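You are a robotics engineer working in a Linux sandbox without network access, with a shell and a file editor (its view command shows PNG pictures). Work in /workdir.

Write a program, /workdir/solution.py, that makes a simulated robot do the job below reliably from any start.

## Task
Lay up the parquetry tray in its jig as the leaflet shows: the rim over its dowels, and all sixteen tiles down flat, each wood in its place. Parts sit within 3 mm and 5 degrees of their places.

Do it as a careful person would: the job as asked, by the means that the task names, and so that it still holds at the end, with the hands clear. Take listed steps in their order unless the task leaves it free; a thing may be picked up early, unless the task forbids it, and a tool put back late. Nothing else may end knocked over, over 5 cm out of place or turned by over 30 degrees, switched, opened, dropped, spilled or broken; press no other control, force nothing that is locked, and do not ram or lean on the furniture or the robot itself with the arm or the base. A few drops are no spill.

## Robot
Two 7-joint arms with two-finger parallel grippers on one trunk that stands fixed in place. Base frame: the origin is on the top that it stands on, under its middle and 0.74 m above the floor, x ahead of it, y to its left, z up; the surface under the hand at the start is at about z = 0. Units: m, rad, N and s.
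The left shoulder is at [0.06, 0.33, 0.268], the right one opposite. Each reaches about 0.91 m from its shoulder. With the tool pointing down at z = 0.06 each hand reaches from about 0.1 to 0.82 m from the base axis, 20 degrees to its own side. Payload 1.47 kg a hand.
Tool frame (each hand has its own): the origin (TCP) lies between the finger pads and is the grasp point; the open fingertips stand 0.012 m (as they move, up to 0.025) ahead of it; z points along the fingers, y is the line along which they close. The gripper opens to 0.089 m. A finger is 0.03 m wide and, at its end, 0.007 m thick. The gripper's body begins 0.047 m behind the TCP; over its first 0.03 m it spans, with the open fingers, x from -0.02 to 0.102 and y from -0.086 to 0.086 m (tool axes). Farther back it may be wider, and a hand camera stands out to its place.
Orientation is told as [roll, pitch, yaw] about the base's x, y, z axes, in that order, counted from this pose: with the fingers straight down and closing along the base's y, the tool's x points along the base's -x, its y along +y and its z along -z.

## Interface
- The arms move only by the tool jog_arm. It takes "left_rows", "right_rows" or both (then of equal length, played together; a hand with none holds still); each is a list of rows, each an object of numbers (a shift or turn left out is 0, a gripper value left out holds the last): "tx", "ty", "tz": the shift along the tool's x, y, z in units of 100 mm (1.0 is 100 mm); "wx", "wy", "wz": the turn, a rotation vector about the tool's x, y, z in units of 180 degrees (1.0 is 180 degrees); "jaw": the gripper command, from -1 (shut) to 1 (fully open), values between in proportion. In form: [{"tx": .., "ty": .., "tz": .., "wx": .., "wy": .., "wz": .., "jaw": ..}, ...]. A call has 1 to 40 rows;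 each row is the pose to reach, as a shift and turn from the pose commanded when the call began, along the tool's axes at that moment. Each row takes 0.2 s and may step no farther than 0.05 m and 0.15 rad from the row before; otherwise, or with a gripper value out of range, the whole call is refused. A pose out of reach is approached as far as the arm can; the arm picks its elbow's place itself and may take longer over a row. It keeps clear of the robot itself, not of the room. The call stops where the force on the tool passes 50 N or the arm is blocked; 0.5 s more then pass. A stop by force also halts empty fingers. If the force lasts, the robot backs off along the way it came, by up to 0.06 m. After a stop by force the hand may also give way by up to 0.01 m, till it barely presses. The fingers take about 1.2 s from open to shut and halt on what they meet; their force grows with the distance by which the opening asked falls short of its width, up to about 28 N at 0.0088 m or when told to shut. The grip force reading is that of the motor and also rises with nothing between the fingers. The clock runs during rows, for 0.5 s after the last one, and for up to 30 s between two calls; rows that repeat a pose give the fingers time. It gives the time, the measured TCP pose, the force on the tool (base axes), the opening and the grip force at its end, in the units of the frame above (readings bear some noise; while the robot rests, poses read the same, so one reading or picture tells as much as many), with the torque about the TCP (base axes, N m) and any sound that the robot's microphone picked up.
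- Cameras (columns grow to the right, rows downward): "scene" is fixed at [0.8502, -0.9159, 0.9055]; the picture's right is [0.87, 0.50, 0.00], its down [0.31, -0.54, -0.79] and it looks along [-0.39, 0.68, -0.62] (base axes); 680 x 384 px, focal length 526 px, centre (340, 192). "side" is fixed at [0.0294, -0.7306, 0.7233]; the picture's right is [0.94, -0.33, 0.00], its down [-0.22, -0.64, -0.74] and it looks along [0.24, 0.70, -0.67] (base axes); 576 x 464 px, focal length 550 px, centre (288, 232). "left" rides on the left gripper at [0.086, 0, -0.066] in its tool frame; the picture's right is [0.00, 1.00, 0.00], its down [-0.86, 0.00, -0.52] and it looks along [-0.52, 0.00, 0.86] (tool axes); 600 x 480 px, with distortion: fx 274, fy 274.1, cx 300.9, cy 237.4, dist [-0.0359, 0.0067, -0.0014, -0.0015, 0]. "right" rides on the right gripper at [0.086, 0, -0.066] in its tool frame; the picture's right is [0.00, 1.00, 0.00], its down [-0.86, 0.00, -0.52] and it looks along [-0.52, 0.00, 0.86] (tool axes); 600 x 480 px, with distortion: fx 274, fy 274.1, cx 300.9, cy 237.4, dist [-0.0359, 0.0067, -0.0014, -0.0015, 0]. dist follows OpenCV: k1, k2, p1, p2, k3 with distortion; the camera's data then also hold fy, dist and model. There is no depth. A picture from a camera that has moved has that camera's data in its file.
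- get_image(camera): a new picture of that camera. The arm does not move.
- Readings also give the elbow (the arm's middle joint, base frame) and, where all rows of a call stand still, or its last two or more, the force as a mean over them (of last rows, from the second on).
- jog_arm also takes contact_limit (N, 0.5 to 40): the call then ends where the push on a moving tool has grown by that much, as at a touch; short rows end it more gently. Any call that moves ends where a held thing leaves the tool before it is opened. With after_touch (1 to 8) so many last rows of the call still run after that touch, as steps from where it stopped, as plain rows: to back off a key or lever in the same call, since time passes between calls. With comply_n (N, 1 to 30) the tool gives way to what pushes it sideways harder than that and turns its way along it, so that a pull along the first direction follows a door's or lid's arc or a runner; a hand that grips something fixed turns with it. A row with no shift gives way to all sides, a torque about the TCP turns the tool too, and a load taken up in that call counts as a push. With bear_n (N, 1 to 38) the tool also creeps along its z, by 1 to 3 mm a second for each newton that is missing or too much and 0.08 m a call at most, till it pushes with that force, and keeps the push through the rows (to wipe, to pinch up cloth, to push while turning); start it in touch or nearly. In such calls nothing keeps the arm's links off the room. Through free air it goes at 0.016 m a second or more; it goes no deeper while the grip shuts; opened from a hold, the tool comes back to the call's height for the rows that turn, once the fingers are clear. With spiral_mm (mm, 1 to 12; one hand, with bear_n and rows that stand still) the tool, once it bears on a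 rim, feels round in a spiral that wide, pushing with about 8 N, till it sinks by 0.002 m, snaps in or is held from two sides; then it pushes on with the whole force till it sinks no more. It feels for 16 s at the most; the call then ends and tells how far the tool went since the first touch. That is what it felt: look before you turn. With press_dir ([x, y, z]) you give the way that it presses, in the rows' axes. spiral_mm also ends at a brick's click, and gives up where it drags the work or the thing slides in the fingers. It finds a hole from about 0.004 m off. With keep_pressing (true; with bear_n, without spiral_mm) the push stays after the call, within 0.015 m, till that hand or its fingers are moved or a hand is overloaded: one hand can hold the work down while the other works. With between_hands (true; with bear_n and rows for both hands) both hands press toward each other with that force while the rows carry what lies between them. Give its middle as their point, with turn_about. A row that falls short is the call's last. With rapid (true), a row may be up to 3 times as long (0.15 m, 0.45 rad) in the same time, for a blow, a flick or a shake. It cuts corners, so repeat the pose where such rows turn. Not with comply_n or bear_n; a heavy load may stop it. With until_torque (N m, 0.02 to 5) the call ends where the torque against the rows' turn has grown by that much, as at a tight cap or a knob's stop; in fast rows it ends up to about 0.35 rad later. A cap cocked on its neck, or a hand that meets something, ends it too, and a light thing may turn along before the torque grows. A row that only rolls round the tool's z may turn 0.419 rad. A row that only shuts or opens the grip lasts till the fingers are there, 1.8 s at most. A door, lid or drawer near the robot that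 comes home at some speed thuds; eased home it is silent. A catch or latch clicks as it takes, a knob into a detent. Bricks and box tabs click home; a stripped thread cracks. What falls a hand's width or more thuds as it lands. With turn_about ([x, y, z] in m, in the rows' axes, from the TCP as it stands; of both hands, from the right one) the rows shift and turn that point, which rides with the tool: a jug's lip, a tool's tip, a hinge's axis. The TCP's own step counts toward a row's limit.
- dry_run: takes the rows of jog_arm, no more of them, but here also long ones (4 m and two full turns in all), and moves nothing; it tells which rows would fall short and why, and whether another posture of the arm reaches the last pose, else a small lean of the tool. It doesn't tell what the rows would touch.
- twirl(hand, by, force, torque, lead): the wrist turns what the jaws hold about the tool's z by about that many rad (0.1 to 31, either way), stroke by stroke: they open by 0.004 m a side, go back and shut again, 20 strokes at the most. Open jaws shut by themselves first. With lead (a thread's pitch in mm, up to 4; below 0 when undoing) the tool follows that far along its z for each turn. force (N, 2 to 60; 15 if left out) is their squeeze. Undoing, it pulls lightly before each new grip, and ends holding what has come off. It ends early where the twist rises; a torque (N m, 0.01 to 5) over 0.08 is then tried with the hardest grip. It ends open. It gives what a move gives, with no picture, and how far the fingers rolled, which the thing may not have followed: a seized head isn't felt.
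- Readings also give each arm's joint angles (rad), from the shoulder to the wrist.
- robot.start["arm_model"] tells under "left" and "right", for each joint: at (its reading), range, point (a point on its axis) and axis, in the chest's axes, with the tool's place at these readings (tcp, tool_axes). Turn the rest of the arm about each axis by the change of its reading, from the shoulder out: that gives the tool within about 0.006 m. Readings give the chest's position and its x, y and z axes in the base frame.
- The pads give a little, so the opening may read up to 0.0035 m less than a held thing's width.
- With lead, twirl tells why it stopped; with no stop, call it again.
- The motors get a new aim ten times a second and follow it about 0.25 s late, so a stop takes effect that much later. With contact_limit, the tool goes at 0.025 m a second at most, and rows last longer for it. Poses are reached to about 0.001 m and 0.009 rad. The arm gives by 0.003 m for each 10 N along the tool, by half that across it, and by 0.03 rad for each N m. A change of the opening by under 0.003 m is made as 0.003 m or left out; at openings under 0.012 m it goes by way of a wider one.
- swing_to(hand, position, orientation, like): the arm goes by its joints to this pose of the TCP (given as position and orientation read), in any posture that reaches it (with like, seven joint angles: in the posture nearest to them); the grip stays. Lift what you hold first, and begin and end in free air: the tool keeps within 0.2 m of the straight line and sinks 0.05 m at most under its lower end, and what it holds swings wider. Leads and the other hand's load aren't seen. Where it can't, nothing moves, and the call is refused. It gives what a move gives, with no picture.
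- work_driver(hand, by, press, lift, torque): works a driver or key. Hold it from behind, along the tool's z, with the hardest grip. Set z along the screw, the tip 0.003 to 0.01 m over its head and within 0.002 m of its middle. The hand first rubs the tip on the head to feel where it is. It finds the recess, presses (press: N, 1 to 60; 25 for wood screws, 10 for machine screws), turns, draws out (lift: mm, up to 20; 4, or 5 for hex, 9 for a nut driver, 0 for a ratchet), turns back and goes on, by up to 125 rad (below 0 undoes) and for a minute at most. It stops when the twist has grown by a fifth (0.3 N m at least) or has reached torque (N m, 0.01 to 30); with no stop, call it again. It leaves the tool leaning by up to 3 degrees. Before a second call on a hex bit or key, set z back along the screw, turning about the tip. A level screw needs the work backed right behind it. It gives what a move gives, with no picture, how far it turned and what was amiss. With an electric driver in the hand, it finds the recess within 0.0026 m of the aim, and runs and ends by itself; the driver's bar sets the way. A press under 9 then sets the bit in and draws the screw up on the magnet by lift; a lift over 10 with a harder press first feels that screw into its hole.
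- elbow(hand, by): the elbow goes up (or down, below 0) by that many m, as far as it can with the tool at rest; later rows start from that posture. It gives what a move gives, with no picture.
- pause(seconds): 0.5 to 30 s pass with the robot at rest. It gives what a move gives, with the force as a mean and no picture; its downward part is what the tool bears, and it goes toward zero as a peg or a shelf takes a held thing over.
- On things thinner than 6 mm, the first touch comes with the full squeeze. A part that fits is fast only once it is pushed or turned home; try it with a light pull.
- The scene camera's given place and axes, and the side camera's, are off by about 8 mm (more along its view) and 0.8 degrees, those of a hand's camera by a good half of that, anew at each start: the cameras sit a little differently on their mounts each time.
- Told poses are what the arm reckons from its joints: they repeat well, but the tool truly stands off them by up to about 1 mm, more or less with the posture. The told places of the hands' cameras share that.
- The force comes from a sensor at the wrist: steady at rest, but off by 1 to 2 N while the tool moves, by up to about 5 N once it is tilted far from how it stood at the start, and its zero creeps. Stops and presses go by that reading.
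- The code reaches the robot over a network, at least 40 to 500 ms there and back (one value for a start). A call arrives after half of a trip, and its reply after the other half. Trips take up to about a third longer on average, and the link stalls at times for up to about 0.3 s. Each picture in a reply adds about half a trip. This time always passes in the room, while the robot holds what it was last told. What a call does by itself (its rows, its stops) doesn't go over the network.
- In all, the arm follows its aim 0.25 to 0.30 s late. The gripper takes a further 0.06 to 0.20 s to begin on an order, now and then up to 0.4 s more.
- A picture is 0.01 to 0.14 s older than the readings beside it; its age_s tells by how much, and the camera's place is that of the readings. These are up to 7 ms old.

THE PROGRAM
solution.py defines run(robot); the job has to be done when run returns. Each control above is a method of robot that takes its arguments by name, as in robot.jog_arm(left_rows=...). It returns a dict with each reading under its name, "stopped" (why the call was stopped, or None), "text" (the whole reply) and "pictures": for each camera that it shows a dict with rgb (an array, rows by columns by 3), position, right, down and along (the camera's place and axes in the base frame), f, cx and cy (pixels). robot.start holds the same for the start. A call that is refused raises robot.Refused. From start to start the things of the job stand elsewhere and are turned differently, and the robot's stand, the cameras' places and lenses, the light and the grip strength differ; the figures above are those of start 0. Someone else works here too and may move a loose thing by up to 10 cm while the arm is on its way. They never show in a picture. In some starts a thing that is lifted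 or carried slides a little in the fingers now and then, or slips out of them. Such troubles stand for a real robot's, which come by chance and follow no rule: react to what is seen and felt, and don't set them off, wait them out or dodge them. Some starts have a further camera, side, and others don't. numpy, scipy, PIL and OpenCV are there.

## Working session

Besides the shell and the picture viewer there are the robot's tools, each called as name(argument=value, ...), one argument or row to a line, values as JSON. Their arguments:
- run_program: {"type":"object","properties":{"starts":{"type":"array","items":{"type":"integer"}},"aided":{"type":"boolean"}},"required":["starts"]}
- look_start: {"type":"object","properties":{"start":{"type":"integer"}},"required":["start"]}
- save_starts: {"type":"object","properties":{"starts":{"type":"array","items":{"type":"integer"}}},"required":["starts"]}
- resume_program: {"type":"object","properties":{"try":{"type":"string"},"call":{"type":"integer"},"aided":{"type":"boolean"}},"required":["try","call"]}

Start 0 reads:
time_s: 0.0
left_position: [0.4118, 0.4909, 0.2698]
left_orientation: [0.0, 0.0, 0.0]
left_ft_force: [0.0, 0.0, 0.0]
left_ft_torque: [0.0, 0.0, 0.0]
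left_finger_gap: 0.0887
left_gripper_force: 0.0
left_joint angles: [-1.086, -0.367, 0.572, 2.224, 0.208, 1.237, 2.529]
left_elbow: [0.0548, 0.2599, 0.5571]
right_position: [0.4629, 0.0078, 0.3441]
right_orientation: [0.002, 0.0, -0.001]
right_ft_force: [0.0, 0.0, 0.0]
right_ft_torque: [0.0, 0.0, 0.0]
right_finger_gap: 0.0887
right_gripper_force: 0.0
right_joint angles: [0.534, 0.173, 0.185, 1.501, -0.03, 1.471, -2.423]
right_elbow: [0.142, -0.2701, 0.548]
chest position: [0.0, 0.0, 0.268]
chest axes: [[1.0, -0.0002, 0.0], [0.0002, 1.0, 0.0], [0.0, 0.0, 1.0]]
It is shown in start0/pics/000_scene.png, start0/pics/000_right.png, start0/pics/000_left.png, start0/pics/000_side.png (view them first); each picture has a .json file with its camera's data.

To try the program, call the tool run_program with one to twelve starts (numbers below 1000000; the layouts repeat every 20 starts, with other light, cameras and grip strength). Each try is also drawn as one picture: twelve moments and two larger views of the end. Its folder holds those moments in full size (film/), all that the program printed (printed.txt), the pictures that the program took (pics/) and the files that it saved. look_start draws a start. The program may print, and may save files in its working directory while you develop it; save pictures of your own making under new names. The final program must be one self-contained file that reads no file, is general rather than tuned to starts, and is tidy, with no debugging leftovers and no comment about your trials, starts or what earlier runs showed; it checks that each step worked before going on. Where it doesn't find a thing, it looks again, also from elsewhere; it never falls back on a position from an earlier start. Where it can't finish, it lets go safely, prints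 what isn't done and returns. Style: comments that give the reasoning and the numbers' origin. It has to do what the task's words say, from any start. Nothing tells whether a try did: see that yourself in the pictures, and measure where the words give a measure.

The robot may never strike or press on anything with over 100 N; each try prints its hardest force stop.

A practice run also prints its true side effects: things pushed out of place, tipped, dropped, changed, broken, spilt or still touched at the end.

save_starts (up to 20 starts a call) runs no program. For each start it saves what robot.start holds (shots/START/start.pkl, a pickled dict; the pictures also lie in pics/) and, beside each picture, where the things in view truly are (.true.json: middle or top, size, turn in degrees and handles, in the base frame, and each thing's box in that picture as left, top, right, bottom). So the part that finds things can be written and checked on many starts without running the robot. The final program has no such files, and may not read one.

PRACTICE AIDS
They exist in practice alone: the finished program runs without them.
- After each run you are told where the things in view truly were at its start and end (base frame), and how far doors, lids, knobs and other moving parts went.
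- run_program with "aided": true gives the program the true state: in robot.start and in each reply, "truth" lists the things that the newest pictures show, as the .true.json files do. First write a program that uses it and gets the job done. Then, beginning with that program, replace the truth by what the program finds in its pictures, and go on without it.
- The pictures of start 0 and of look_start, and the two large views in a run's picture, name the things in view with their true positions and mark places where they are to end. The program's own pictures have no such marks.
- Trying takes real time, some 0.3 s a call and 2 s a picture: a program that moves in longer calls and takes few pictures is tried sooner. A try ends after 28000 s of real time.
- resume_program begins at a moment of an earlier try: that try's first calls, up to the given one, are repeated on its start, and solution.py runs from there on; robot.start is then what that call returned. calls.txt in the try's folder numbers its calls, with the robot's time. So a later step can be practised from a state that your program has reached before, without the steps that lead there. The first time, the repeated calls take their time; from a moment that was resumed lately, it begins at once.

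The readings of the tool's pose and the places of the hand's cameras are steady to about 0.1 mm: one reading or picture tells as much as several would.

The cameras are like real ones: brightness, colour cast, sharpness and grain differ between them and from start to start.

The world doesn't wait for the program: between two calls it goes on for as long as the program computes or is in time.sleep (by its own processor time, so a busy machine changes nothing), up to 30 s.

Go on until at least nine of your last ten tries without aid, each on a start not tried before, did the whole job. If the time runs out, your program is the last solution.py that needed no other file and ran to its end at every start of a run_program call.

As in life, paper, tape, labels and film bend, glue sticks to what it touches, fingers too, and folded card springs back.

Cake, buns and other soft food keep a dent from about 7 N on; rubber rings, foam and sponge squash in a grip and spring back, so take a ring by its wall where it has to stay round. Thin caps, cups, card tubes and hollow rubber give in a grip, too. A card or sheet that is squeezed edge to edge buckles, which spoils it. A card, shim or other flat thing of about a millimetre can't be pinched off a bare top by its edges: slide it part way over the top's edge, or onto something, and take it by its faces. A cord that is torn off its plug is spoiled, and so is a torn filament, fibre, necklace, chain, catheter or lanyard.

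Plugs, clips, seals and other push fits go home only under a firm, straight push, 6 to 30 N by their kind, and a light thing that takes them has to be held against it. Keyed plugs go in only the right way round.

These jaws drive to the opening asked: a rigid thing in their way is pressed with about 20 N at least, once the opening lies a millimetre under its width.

```bash
cd /workdir; ls -laR . | head -100; nproc; free -g; python3 -c "import cv2, numpy, scipy; print(cv2.__version__, numpy.__version__, scipy.__version__)"; python3 --version
```

```text
.:
total 16
drwxr-xr-x  4 agent agent 4096 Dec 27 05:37 .
drwxr-xr-x 22 root  root  4096 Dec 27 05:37 ..
drwxr-xr-x  2 agent agent 4096 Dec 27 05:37 pics
drwxr-xr-x  3 agent agent 4096 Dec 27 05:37 start0

./pics:
total 8
drwxr-xr-x 2 agent agent 4096 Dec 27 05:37 .
drwxr-xr-x 4 agent agent 4096 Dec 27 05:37 ..

./start0:
total 12
drwxr-xr-x 3 agent agent 4096 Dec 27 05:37 .
drwxr-xr-x 4 agent agent 4096 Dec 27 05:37 ..
drwxr-xr-x 2 agent agent 4096 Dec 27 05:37 pics

./start0/pics:
total 1700
drwxr-xr-x 2 agent agent   4096 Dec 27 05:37 .
drwxr-xr-x 3 agent agent   4096 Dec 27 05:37 ..
-rw-r--r-- 1 agent agent    275 Jan  1  1970 000_left.json
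-rw-r--r-- 1 agent agent 454007 Jan  1  1970 000_left.png
-rw-r--r-- 1 agent agent    272 Jan  1  1970 000_right.json
-rw-r--r-- 1 agent agent 381745 Jan  1  1970 000_right.png
-rw-r--r-- 1 agent agent    197 Jan  1  1970 000_scene.json
-rw-r--r-- 1 agent agent 457502 Jan  1  1970 000_scene.png
-rw-r--r-- 1 agent agent    198 Jan  1  1970 000_side.json
-rw-r--r-- 1 agent agent 416298 Jan  1  1970 000_side.png
2
               total        used        free      shared  buff/cache   available
Mem:               3           0           3           0           0           3
Swap:              0           0           0
4.12.0 2.3.5 1.16.1
Python 3.13.15
```

View /workdir/start0/pics/000_scene.png

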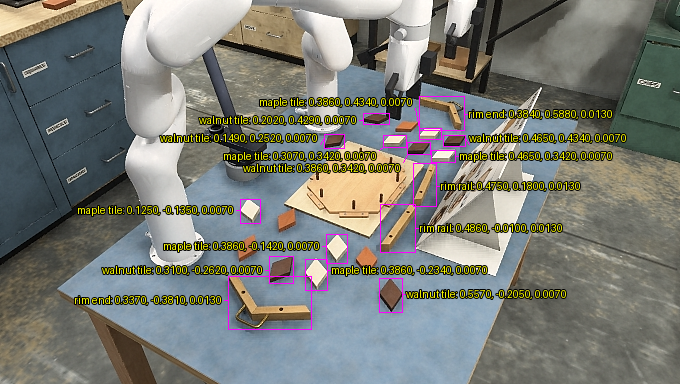

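View /workdir/start0/pics/000_right.png

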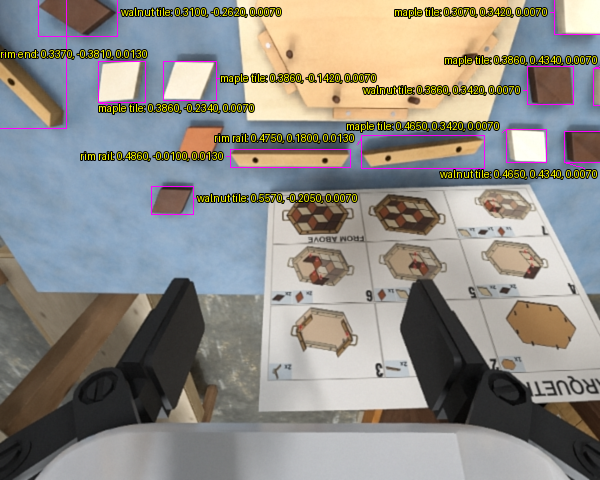

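View /workdir/start0/pics/000_left.png

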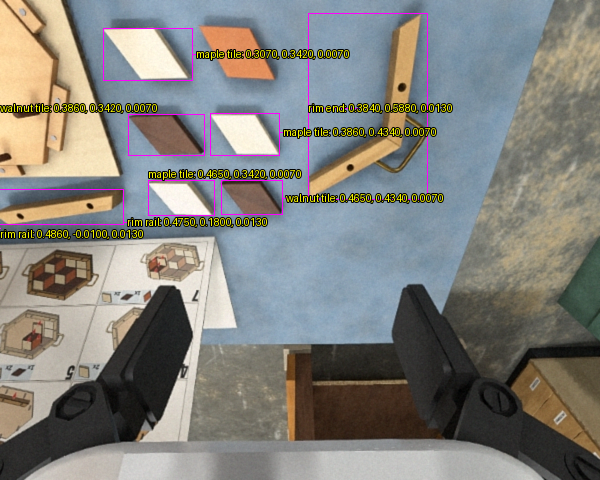

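View /workdir/start0/pics/000_side.png

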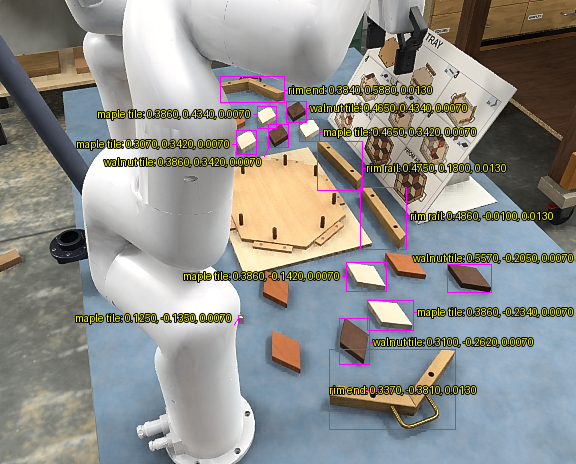

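save_starts(
  starts=[0,1,2,3,4,5,6,7,8,9,10,11,12,13,14,15,16,17,18,19],
)

```text
shots/0: start.pkl, pics/000_scene.true.json, pics/000_right.true.json, pics/000_left.true.json, pics/000_side.true.json
shots/1: start.pkl, pics/000_scene.true.json, pics/000_right.true.json, pics/000_left.true.json, pics/000_side.true.json
shots/2: start.pkl, pics/000_scene.true.json, pics/000_right.true.json, pics/000_left.true.json, pics/000_side.true.json
shots/3: start.pkl, pics/000_scene.true.json, pics/000_right.true.json, pics/000_left.true.json, pics/000_side.true.json
shots/4: start.pkl, pics/000_scene.true.json, pics/000_right.true.json, pics/000_left.true.json, pics/000_side.true.json
shots/5: start.pkl, pics/000_scene.true.json, pics/000_right.true.json, pics/000_left.true.json, pics/000_side.true.json
shots/6: start.pkl, pics/000_scene.true.json, pics/000_right.true.json, pics/000_left.true.json, pics/000_side.true.json
shots/7: start.pkl, pics/000_scene.true.json, pics/000_right.true.json, pics/000_left.true.json, pics/000_side.true.json
shots/8: start.pkl, pics/000_scene.true.json, pics/000_right.true.json, pics/000_left.true.json, pics/000_side.true.json
shots/9: start.pkl, pics/000_scene.true.json, pics/000_right.true.json, pics/000_left.true.json, pics/000_side.true.json
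shots/10: start.pkl, pics/000_scene.true.json, pics/000_right.true.json, pics/000_left.true.json, pics/000_side.true.json
shots/11: start.pkl, pics/000_scene.true.json, pics/000_right.true.json, pics/000_left.true.json, pics/000_side.true.json
shots/12: start.pkl, pics/000_scene.true.json, pics/000_right.true.json, pics/000_left.true.json, pics/000_side.true.json
shots/13: start.pkl, pics/000_scene.true.json, pics/000_right.true.json, pics/000_left.true.json, pics/000_side.true.json
shots/14: start.pkl, pics/000_scene.true.json, pics/000_right.true.json, pics/000_left.true.json, pics/000_side.true.json
shots/15: start.pkl, pics/000_scene.true.json, pics/000_right.true.json, pics/000_left.true.json, pics/000_side.true.json
shots/16: start.pkl, pics/000_scene.true.json, pics/000_right.true.json, pics/000_left.true.json, pics/000_side.true.json
shots/17: start.pkl, pics/000_scene.true.json, pics/000_right.true.json, pics/000_left.true.json, pics/000_side.true.json
shots/18: start.pkl, pics/000_scene.true.json, pics/000_right.true.json, pics/000_left.true.json, pics/000_side.true.json
shots/19: start.pkl, pics/000_scene.true.json, pics/000_right.true.json, pics/000_left.true.json, pics/000_side.true.json
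```

```bash
cd /workdir; cat start0/pics/*.json; ls -R . | head -60
```

```text
{"position": [0.3257, 0.4923, 0.336], "right": [-0.0006, 1.0, -0.0015], "down": [0.8556, 0.0012, 0.5176], "along": [0.5176, -0.001, -0.8556], "f": 274.0, "cx": 300.9, "cy": 237.4, "fy": 274.1, "dist": [-0.0359, 0.0067, -0.0014, -0.0015, 0], "model": "radial", "age_s": 0.028}{"position": [0.377, 0.0086, 0.41], "right": [-0.0002, 1.0, 0.0001], "down": [0.8559, 0.0001, 0.5171], "along": [0.5171, 0.0002, -0.8559], "f": 274.0, "cx": 300.9, "cy": 237.4, "fy": 274.1, "dist": [-0.0359, 0.0067, -0.0014, -0.0015, 0], "model": "radial", "age_s": 0.044}{"position": [0.8502, -0.9159, 0.9055], "right": [0.8678, 0.4969, 0.0], "down": [0.3073, -0.5366, -0.7859], "along": [-0.3905, 0.682, -0.6183], "f": 526.5, "cx": 340.0, "cy": 192.0, "age_s": 0.086}{"position": [0.0294, -0.7306, 0.7233], "right": [0.945, -0.3271, 0.0], "down": [-0.2204, -0.6368, -0.7389], "along": [0.2417, 0.6982, -0.6739], "f": 550.5, "cx": 288.0, "cy": 232.0, "age_s": 0.118}.:
pics
shots
start0

./pics:

./shots:
0
1
10
11
12
13
14
15
16
17
18
19
2
3
4
5
6
7
8
9

./shots/0:
pics
start.pkl

./shots/0/pics:
000_left.json
000_left.png
000_left.true.json
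000_right.json
000_right.png
000_right.true.json
000_scene.json
000_scene.png
000_scene.true.json
000_side.json
000_side.png
000_side.true.json

./shots/1:
pics
start.pkl

./shots/1/pics:
000_left.json
000_left.png
000_left.true.json
000_right.json
000_right.png
000_right.true.json
000_scene.json
000_scene.png
```

```bash
cd /workdir; cat shots/0/pics/000_scene.true.json; echo; python3 -c "
import pickle
s=pickle.load(open('shots/0/start.pkl','rb'))
for k,v in s.items():
    if k=='pictures':
        for c,p in v.items(): print(c,{a:(b if a!='rgb' else b.shape) for a,b in p.items()})
    else: print(k,':',v)
"
```

```text
{"time_s": 0.0, "things": [{"name": "rim rail", "centre": [0.475, 0.18, 0.013], "size": [0.17, 0.018, 0.026], "yaw": -82.0, "tilt": 0, "foot_top_z": [0.0, 0.026], "box": [413, 163, 436, 206]}, {"name": "rim end", "centre": [0.337, -0.381, 0.013], "size": [0.09, 0.209, 0.026], "yaw": -88.0, "tilt": 0, "foot_top_z": [0.0, 0.026], "box": [228, 276, 311, 329]}, {"name": "rim rail", "centre": [0.486, -0.01, 0.013], "size": [0.17, 0.018, 0.026], "yaw": -90.0, "tilt": 0, "foot_top_z": [0.0, 0.026], "box": [380, 204, 415, 252]}, {"name": "rim end", "centre": [0.384, 0.588, 0.013], "size": [0.09, 0.209, 0.026], "yaw": 61.0, "tilt": 0, "foot_top_z": [0.0, 0.026], "box": [419, 96, 464, 130]}, {"name": "maple tile", "centre": [0.465, 0.342, 0.007], "size": [0.086, 0.05, 0.014], "yaw": -121.0, "tilt": 0, "foot_top_z": [0.0, 0.014], "box": [431, 150, 455, 162]}, {"name": "maple tile", "centre": [0.386, -0.142, 0.007], "size": [0.086, 0.05, 0.014], "yaw": -61.0, "tilt": 0, "foot_top_z": [0.0, 0.014], "box": [326, 234, 347, 263]}, {"name": "maple tile", "centre": [0.386, 0.434, 0.007], "size": [0.086, 0.05, 0.014], "yaw": -120.0, "tilt": 0, "foot_top_z": [0.0, 0.014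], "box": [419, 128, 441, 139]}, {"name": "maple tile", "centre": [0.125, -0.135, 0.007], "size": [0.086, 0.05, 0.014], "yaw": -45.0, "tilt": 0, "foot_top_z": [0.0, 0.014], "box": [240, 199, 260, 223]}, {"name": "maple tile", "centre": [0.307, 0.342, 0.007], "size": [0.086, 0.05, 0.014], "yaw": -120.0, "tilt": 0, "foot_top_z": [0.0, 0.014], "box": [383, 135, 406, 147]}, {"name": "maple tile", "centre": [0.386, -0.234, 0.007], "size": [0.086, 0.05, 0.014], "yaw": -57.0, "tilt": 0, "foot_top_z": [0.0, 0.014], "box": [305, 259, 327, 290]}, {"name": "walnut tile", "centre": [0.149, 0.252, 0.007], "size": [0.086, 0.05, 0.014], "yaw": -104.0, "tilt": 0, "foot_top_z": [0.0, 0.014], "box": [324, 134, 344, 148]}, {"name": "walnut tile", "centre": [0.465, 0.434, 0.007], "size": [0.086, 0.05, 0.014], "yaw": -119.0, "tilt": 0, "foot_top_z": [0.0, 0.014], "box": [443, 135, 465, 146]}, {"name": "walnut tile", "centre": [0.202, 0.429, 0.007], "size": [0.086, 0.05, 0.014], "yaw": -139.0, "tilt": 0, "foot_top_z": [0.0, 0.014], "box": [363, 113, 389, 124]}, {"name": "walnut tile", "centre": [0.31, -0.262, 0.007], "size": [0.086, 0.05, 0.014], "yaw": -93.0, "tilt": 0, "foot_top_z": [0.0, 0.014], "box": [269, 256, 293, 283]}, {"name": "walnut tile", "centre": [0.557, -0.205, 0.007], "size": [0.086, 0.05, 0.014], "yaw": -62.0, "tilt": 0, "foot_top_z": [0.0, 0.014], "box": [379, 278, 402, 312]}, {"name": "walnut tile", "centre": [0.386, 0.342, 0.007], "size": [0.086, 0.05, 0.014], "yaw": -119.0, "tilt": 0, "foot_top_z": [0.0, 0.014], "box": [407, 142, 430, 154]}]}
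stopped : None
text : time_s: 0.0
left_position: [0.4118, 0.4909, 0.2698]
left_orientation: [0.0, 0.0, 0.0]
left_ft_force: [0.0, 0.0, 0.0]
left_ft_torque: [0.0, 0.0, 0.0]
left_finger_gap: 0.0887
left_gripper_force: 0.0
left_joint angles: [-1.086, -0.367, 0.572, 2.224, 0.208, 1.237, 2.529]
left_elbow: [0.0548, 0.2599, 0.5571]
right_position: [0.4629, 0.0078, 0.3441]
right_orientation: [0.002, 0.0, -0.001]
right_ft_force: [0.0, 0.0, 0.0]
right_ft_torque: [0.0, 0.0, 0.0]
right_finger_gap: 0.0887
right_gripper_force: 0.0
right_joint angles: [0.534, 0.173, 0.185, 1.501, -0.03, 1.471, -2.423]
right_elbow: [0.142, -0.2701, 0.548]
chest position: [0.0, 0.0, 0.268]
chest axes: [[1.0, -0.0002, 0.0], [0.0002, 1.0, 0.0], [0.0, 0.0, 1.0]]
time_s : 0.0
left_position : [0.4118, 0.4909, 0.2698]
left_orientation : [0.0, 0.0, 0.0]
left_ft_force : [0.0, 0.0, 0.0]
left_ft_torque : [0.0, 0.0, 0.0]
left_finger_gap : 0.0887
left_gripper_force : 0.0
left_joint angles : [-1.086, -0.367, 0.572, 2.224, 0.208, 1.237, 2.529]
left_elbow : [0.0548, 0.2599, 0.5571]
right_position : [0.4629, 0.0078, 0.3441]
right_orientation : [0.002, 0.0, -0.001]
right_ft_force : [0.0, 0.0, 0.0]
right_ft_torque : [0.0, 0.0, 0.0]
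right_finger_gap : 0.0887
right_gripper_force : 0.0
right_joint angles : [0.534, 0.173, 0.185, 1.501, -0.03, 1.471, -2.423]
right_elbow : [0.142, -0.2701, 0.548]
chest position : [0.0, 0.0, 0.268]
chest axes : [[1.0, -0.0002, 0.0], [0.0002, 1.0, 0.0], [0.0, 0.0, 1.0]]
scene {'position': array([ 0.8502, -0.9159,  0.9055]), 'right': array([0.8678, 0.4969, 0.    ]), 'down': array([ 0.3073, -0.5366, -0.7859]), 'along': array([-0.3905,  0.682 , -0.6183]), 'f': 526.5, 'cx': 340.0, 'cy': 192.0, 'age_s': 0.086, 'rgb': (384, 680, 3)}
right {'position': array([0.377 , 0.0086, 0.41  ]), 'right': array([-2.e-04,  1.e+00,  1.e-04]), 'down': array([8.559e-01, 1.000e-04, 5.171e-01]), 'along': array([ 5.171e-01,  2.000e-04, -8.559e-01]), 'f': 274.0, 'cx': 300.9, 'cy': 237.4, 'fy': 274.1, 'dist': array([-0.0359,  0.0067, -0.0014, -0.0015,  0.    ]), 'model': 'radial', 'age_s': 0.044, 'rgb': (480, 600, 3)}
left {'position': array([0.3257, 0.4923, 0.336 ]), 'right': array([-6.0e-04,  1.0e+00, -1.5e-03]), 'down': array([0.8556, 0.0012, 0.5176]), 'along': array([ 0.5176, -0.001 , -0.8556]), 'f': 274.0, 'cx': 300.9, 'cy': 237.4, 'fy': 274.1, 'dist': array([-0.0359,  0.0067, -0.0014, -0.0015,  0.    ]), 'model': 'radial', 'age_s': 0.028, 'rgb': (480, 600, 3)}
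side {'position': array([ 0.0294, -0.7306,  0.7233]), 'right': array([ 0.945 , -0.3271,  0.    ]), 'down': array([-0.2204, -0.6368, -0.7389]), 'along': array([ 0.2417,  0.6982, -0.6739]), 'f': 550.5, 'cx': 288.0, 'cy': 232.0, 'age_s': 0.118, 'rgb': (464, 576, 3)}
arm_model : {'left': {'at': [-1.08577, -0.36687, 0.57299, 2.22407, 0.20752, 1.23726, 2.52846], 'range': [[-3.05433, 3.05433], [-2.02458, 2.05949], [-3.05433, 3.05433], [-0.05236, 3.15905], [-3.05433, 3.05433], [-1.65806, 3.10669], [-3.05433, 3.05433]], 'point': [[0.06, 0.33, 0.0], [0.06, 0.33, 0.0], [0.011, 0.237, 0.2735], [0.0554, 0.2602, 0.2894], [0.3496, 0.4474, 0.2487], [0.3496, 0.4474, 0.2487], [0.4118, 0.4911, 0.1517]], 'axis': [[0.0, 0.0, -1.0], [-0.8847, 0.4662, 0.0], [0.1673, 0.3174, -0.9334], [-0.5074, 0.8395, 0.1945], [-0.773, -0.5432, 0.3279], [-0.575, 0.8182, -0.0001], [0.0004, 0.0004, 1.0]], 'slides': [False, False, False, False, False, False, False], 'tcp': [0.4117, 0.491, 0.0019], 'tool_axes': [[-1.0, 0.0005, 0.0004], [0.0005, 1.0, -0.0004], [-0.0004, -0.0004, -1.0]]}, 'right': {'at': [0.53477, 0.17226, 0.18413, 1.50098, -0.03037, 1.47114, -2.42164], 'range': [[-3.05433, 3.05433], [-2.02458, 2.05949], [-3.05433, 3.05433], [-0.05236, 3.15905], [-3.05433, 3.05433], [-1.65806, 3.10669], [-3.05433, 3.05433]], 'point': [[0.06, -0.33, 0.0], [0.06, -0.33, 0.0], [0.1032, -0.3044, 0.2887], [0.1421, -0.2702, 0.2799], [0.4058, -0.0425, 0.3229], [0.4058, -0.0425, 0.3229], [0.4629, 0.0077, 0.2259]], 'axis': [[0.0, 0.0, 1.0], [-0.5096, 0.8604, 0.0], [0.1475, 0.0873, 0.9852], [-0.6562, 0.754, 0.0314], [0.7485, 0.6556, -0.0994], [-0.6588, 0.7523, 0.0012], [-0.0007, 0.001, -1.0]], 'slides': [False, False, False, False, False, False, False], 'tcp': [0.4628, 0.0079, 0.0761], 'tool_axes': [[-1.0, 0.0007, 0.0007], [0.0007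, 1.0, 0.001], [-0.0007, 0.001, -1.0]]}}
```

```bash
cd /workdir; python3 -c "
import cv2, numpy as np
for c in ['scene','right','left','side']:
  for half in range(2):
    ims=[cv2.imread(f'shots/{i}/pics/000_{c}.png') for i in range(half*10,half*10+10)]
    h=max(i.shape[0] for i in ims if i is not None); w=max(i.shape[1] for i in ims if i is not None)
    print(c,[i.shape if i is not None else None for i in ims])
    M=np.zeros((4*h,3*w,3),np.uint8)
    for k,i in enumerate(ims):
        if i is None: continue
        M[(k//3)*h:(k//3)*h+i.shape[0],(k%3)*w:(k%3)*w+i.shape[1]]=i
        cv2.putText(M,str(k+half*10),((k%3)*w+5,(k//3)*h+30),0,1,(0,255,255),2)
    cv2.imwrite(f'pics/m_{c}{half}.png',M)
"
```

```text
scene [(384, 680, 3), (384, 680, 3), (384, 680, 3), (384, 680, 3), (384, 680, 3), (384, 680, 3), (384, 680, 3), (384, 680, 3), (384, 680, 3), (384, 680, 3)]
scene [(384, 680, 3), (384, 680, 3), (384, 680, 3), (384, 680, 3), (384, 680, 3), (384, 680, 3), (384, 680, 3), (384, 680, 3), (384, 680, 3), (384, 680, 3)]
right [(480, 600, 3), (480, 600, 3), (480, 600, 3), (480, 600, 3), (480, 600, 3), (480, 600, 3), (480, 600, 3), (480, 600, 3), (480, 600, 3), (480, 600, 3)]
right [(480, 600, 3), (480, 600, 3), (480, 600, 3), (480, 600, 3), (480, 600, 3), (480, 600, 3), (480, 600, 3), (480, 600, 3), (480, 600, 3), (480, 600, 3)]
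left [(480, 600, 3), (480, 600, 3), (480, 600, 3), (480, 600, 3), (480, 600, 3), (480, 600, 3), (480, 600, 3), (480, 600, 3), (480, 600, 3), (480, 600, 3)]
left [(480, 600, 3), (480, 600, 3), (480, 600, 3), (480, 600, 3), (480, 600, 3), (480, 600, 3), (480, 600, 3), (480, 600, 3), (480, 600, 3), (480, 600, 3)]
side [(464, 576, 3), (464, 576, 3), (464, 576, 3), (464, 576, 3), (464, 576, 3), (464, 576, 3), (464, 576, 3), (464, 576, 3), (464, 576, 3), (464, 576, 3)]
side [(464, 576, 3), (464, 576, 3), (464, 576, 3), (464, 576, 3), (464, 576, 3), (464, 576, 3), (464, 576, 3), (464, 576, 3), (464, 576, 3), (464, 576, 3)]
```

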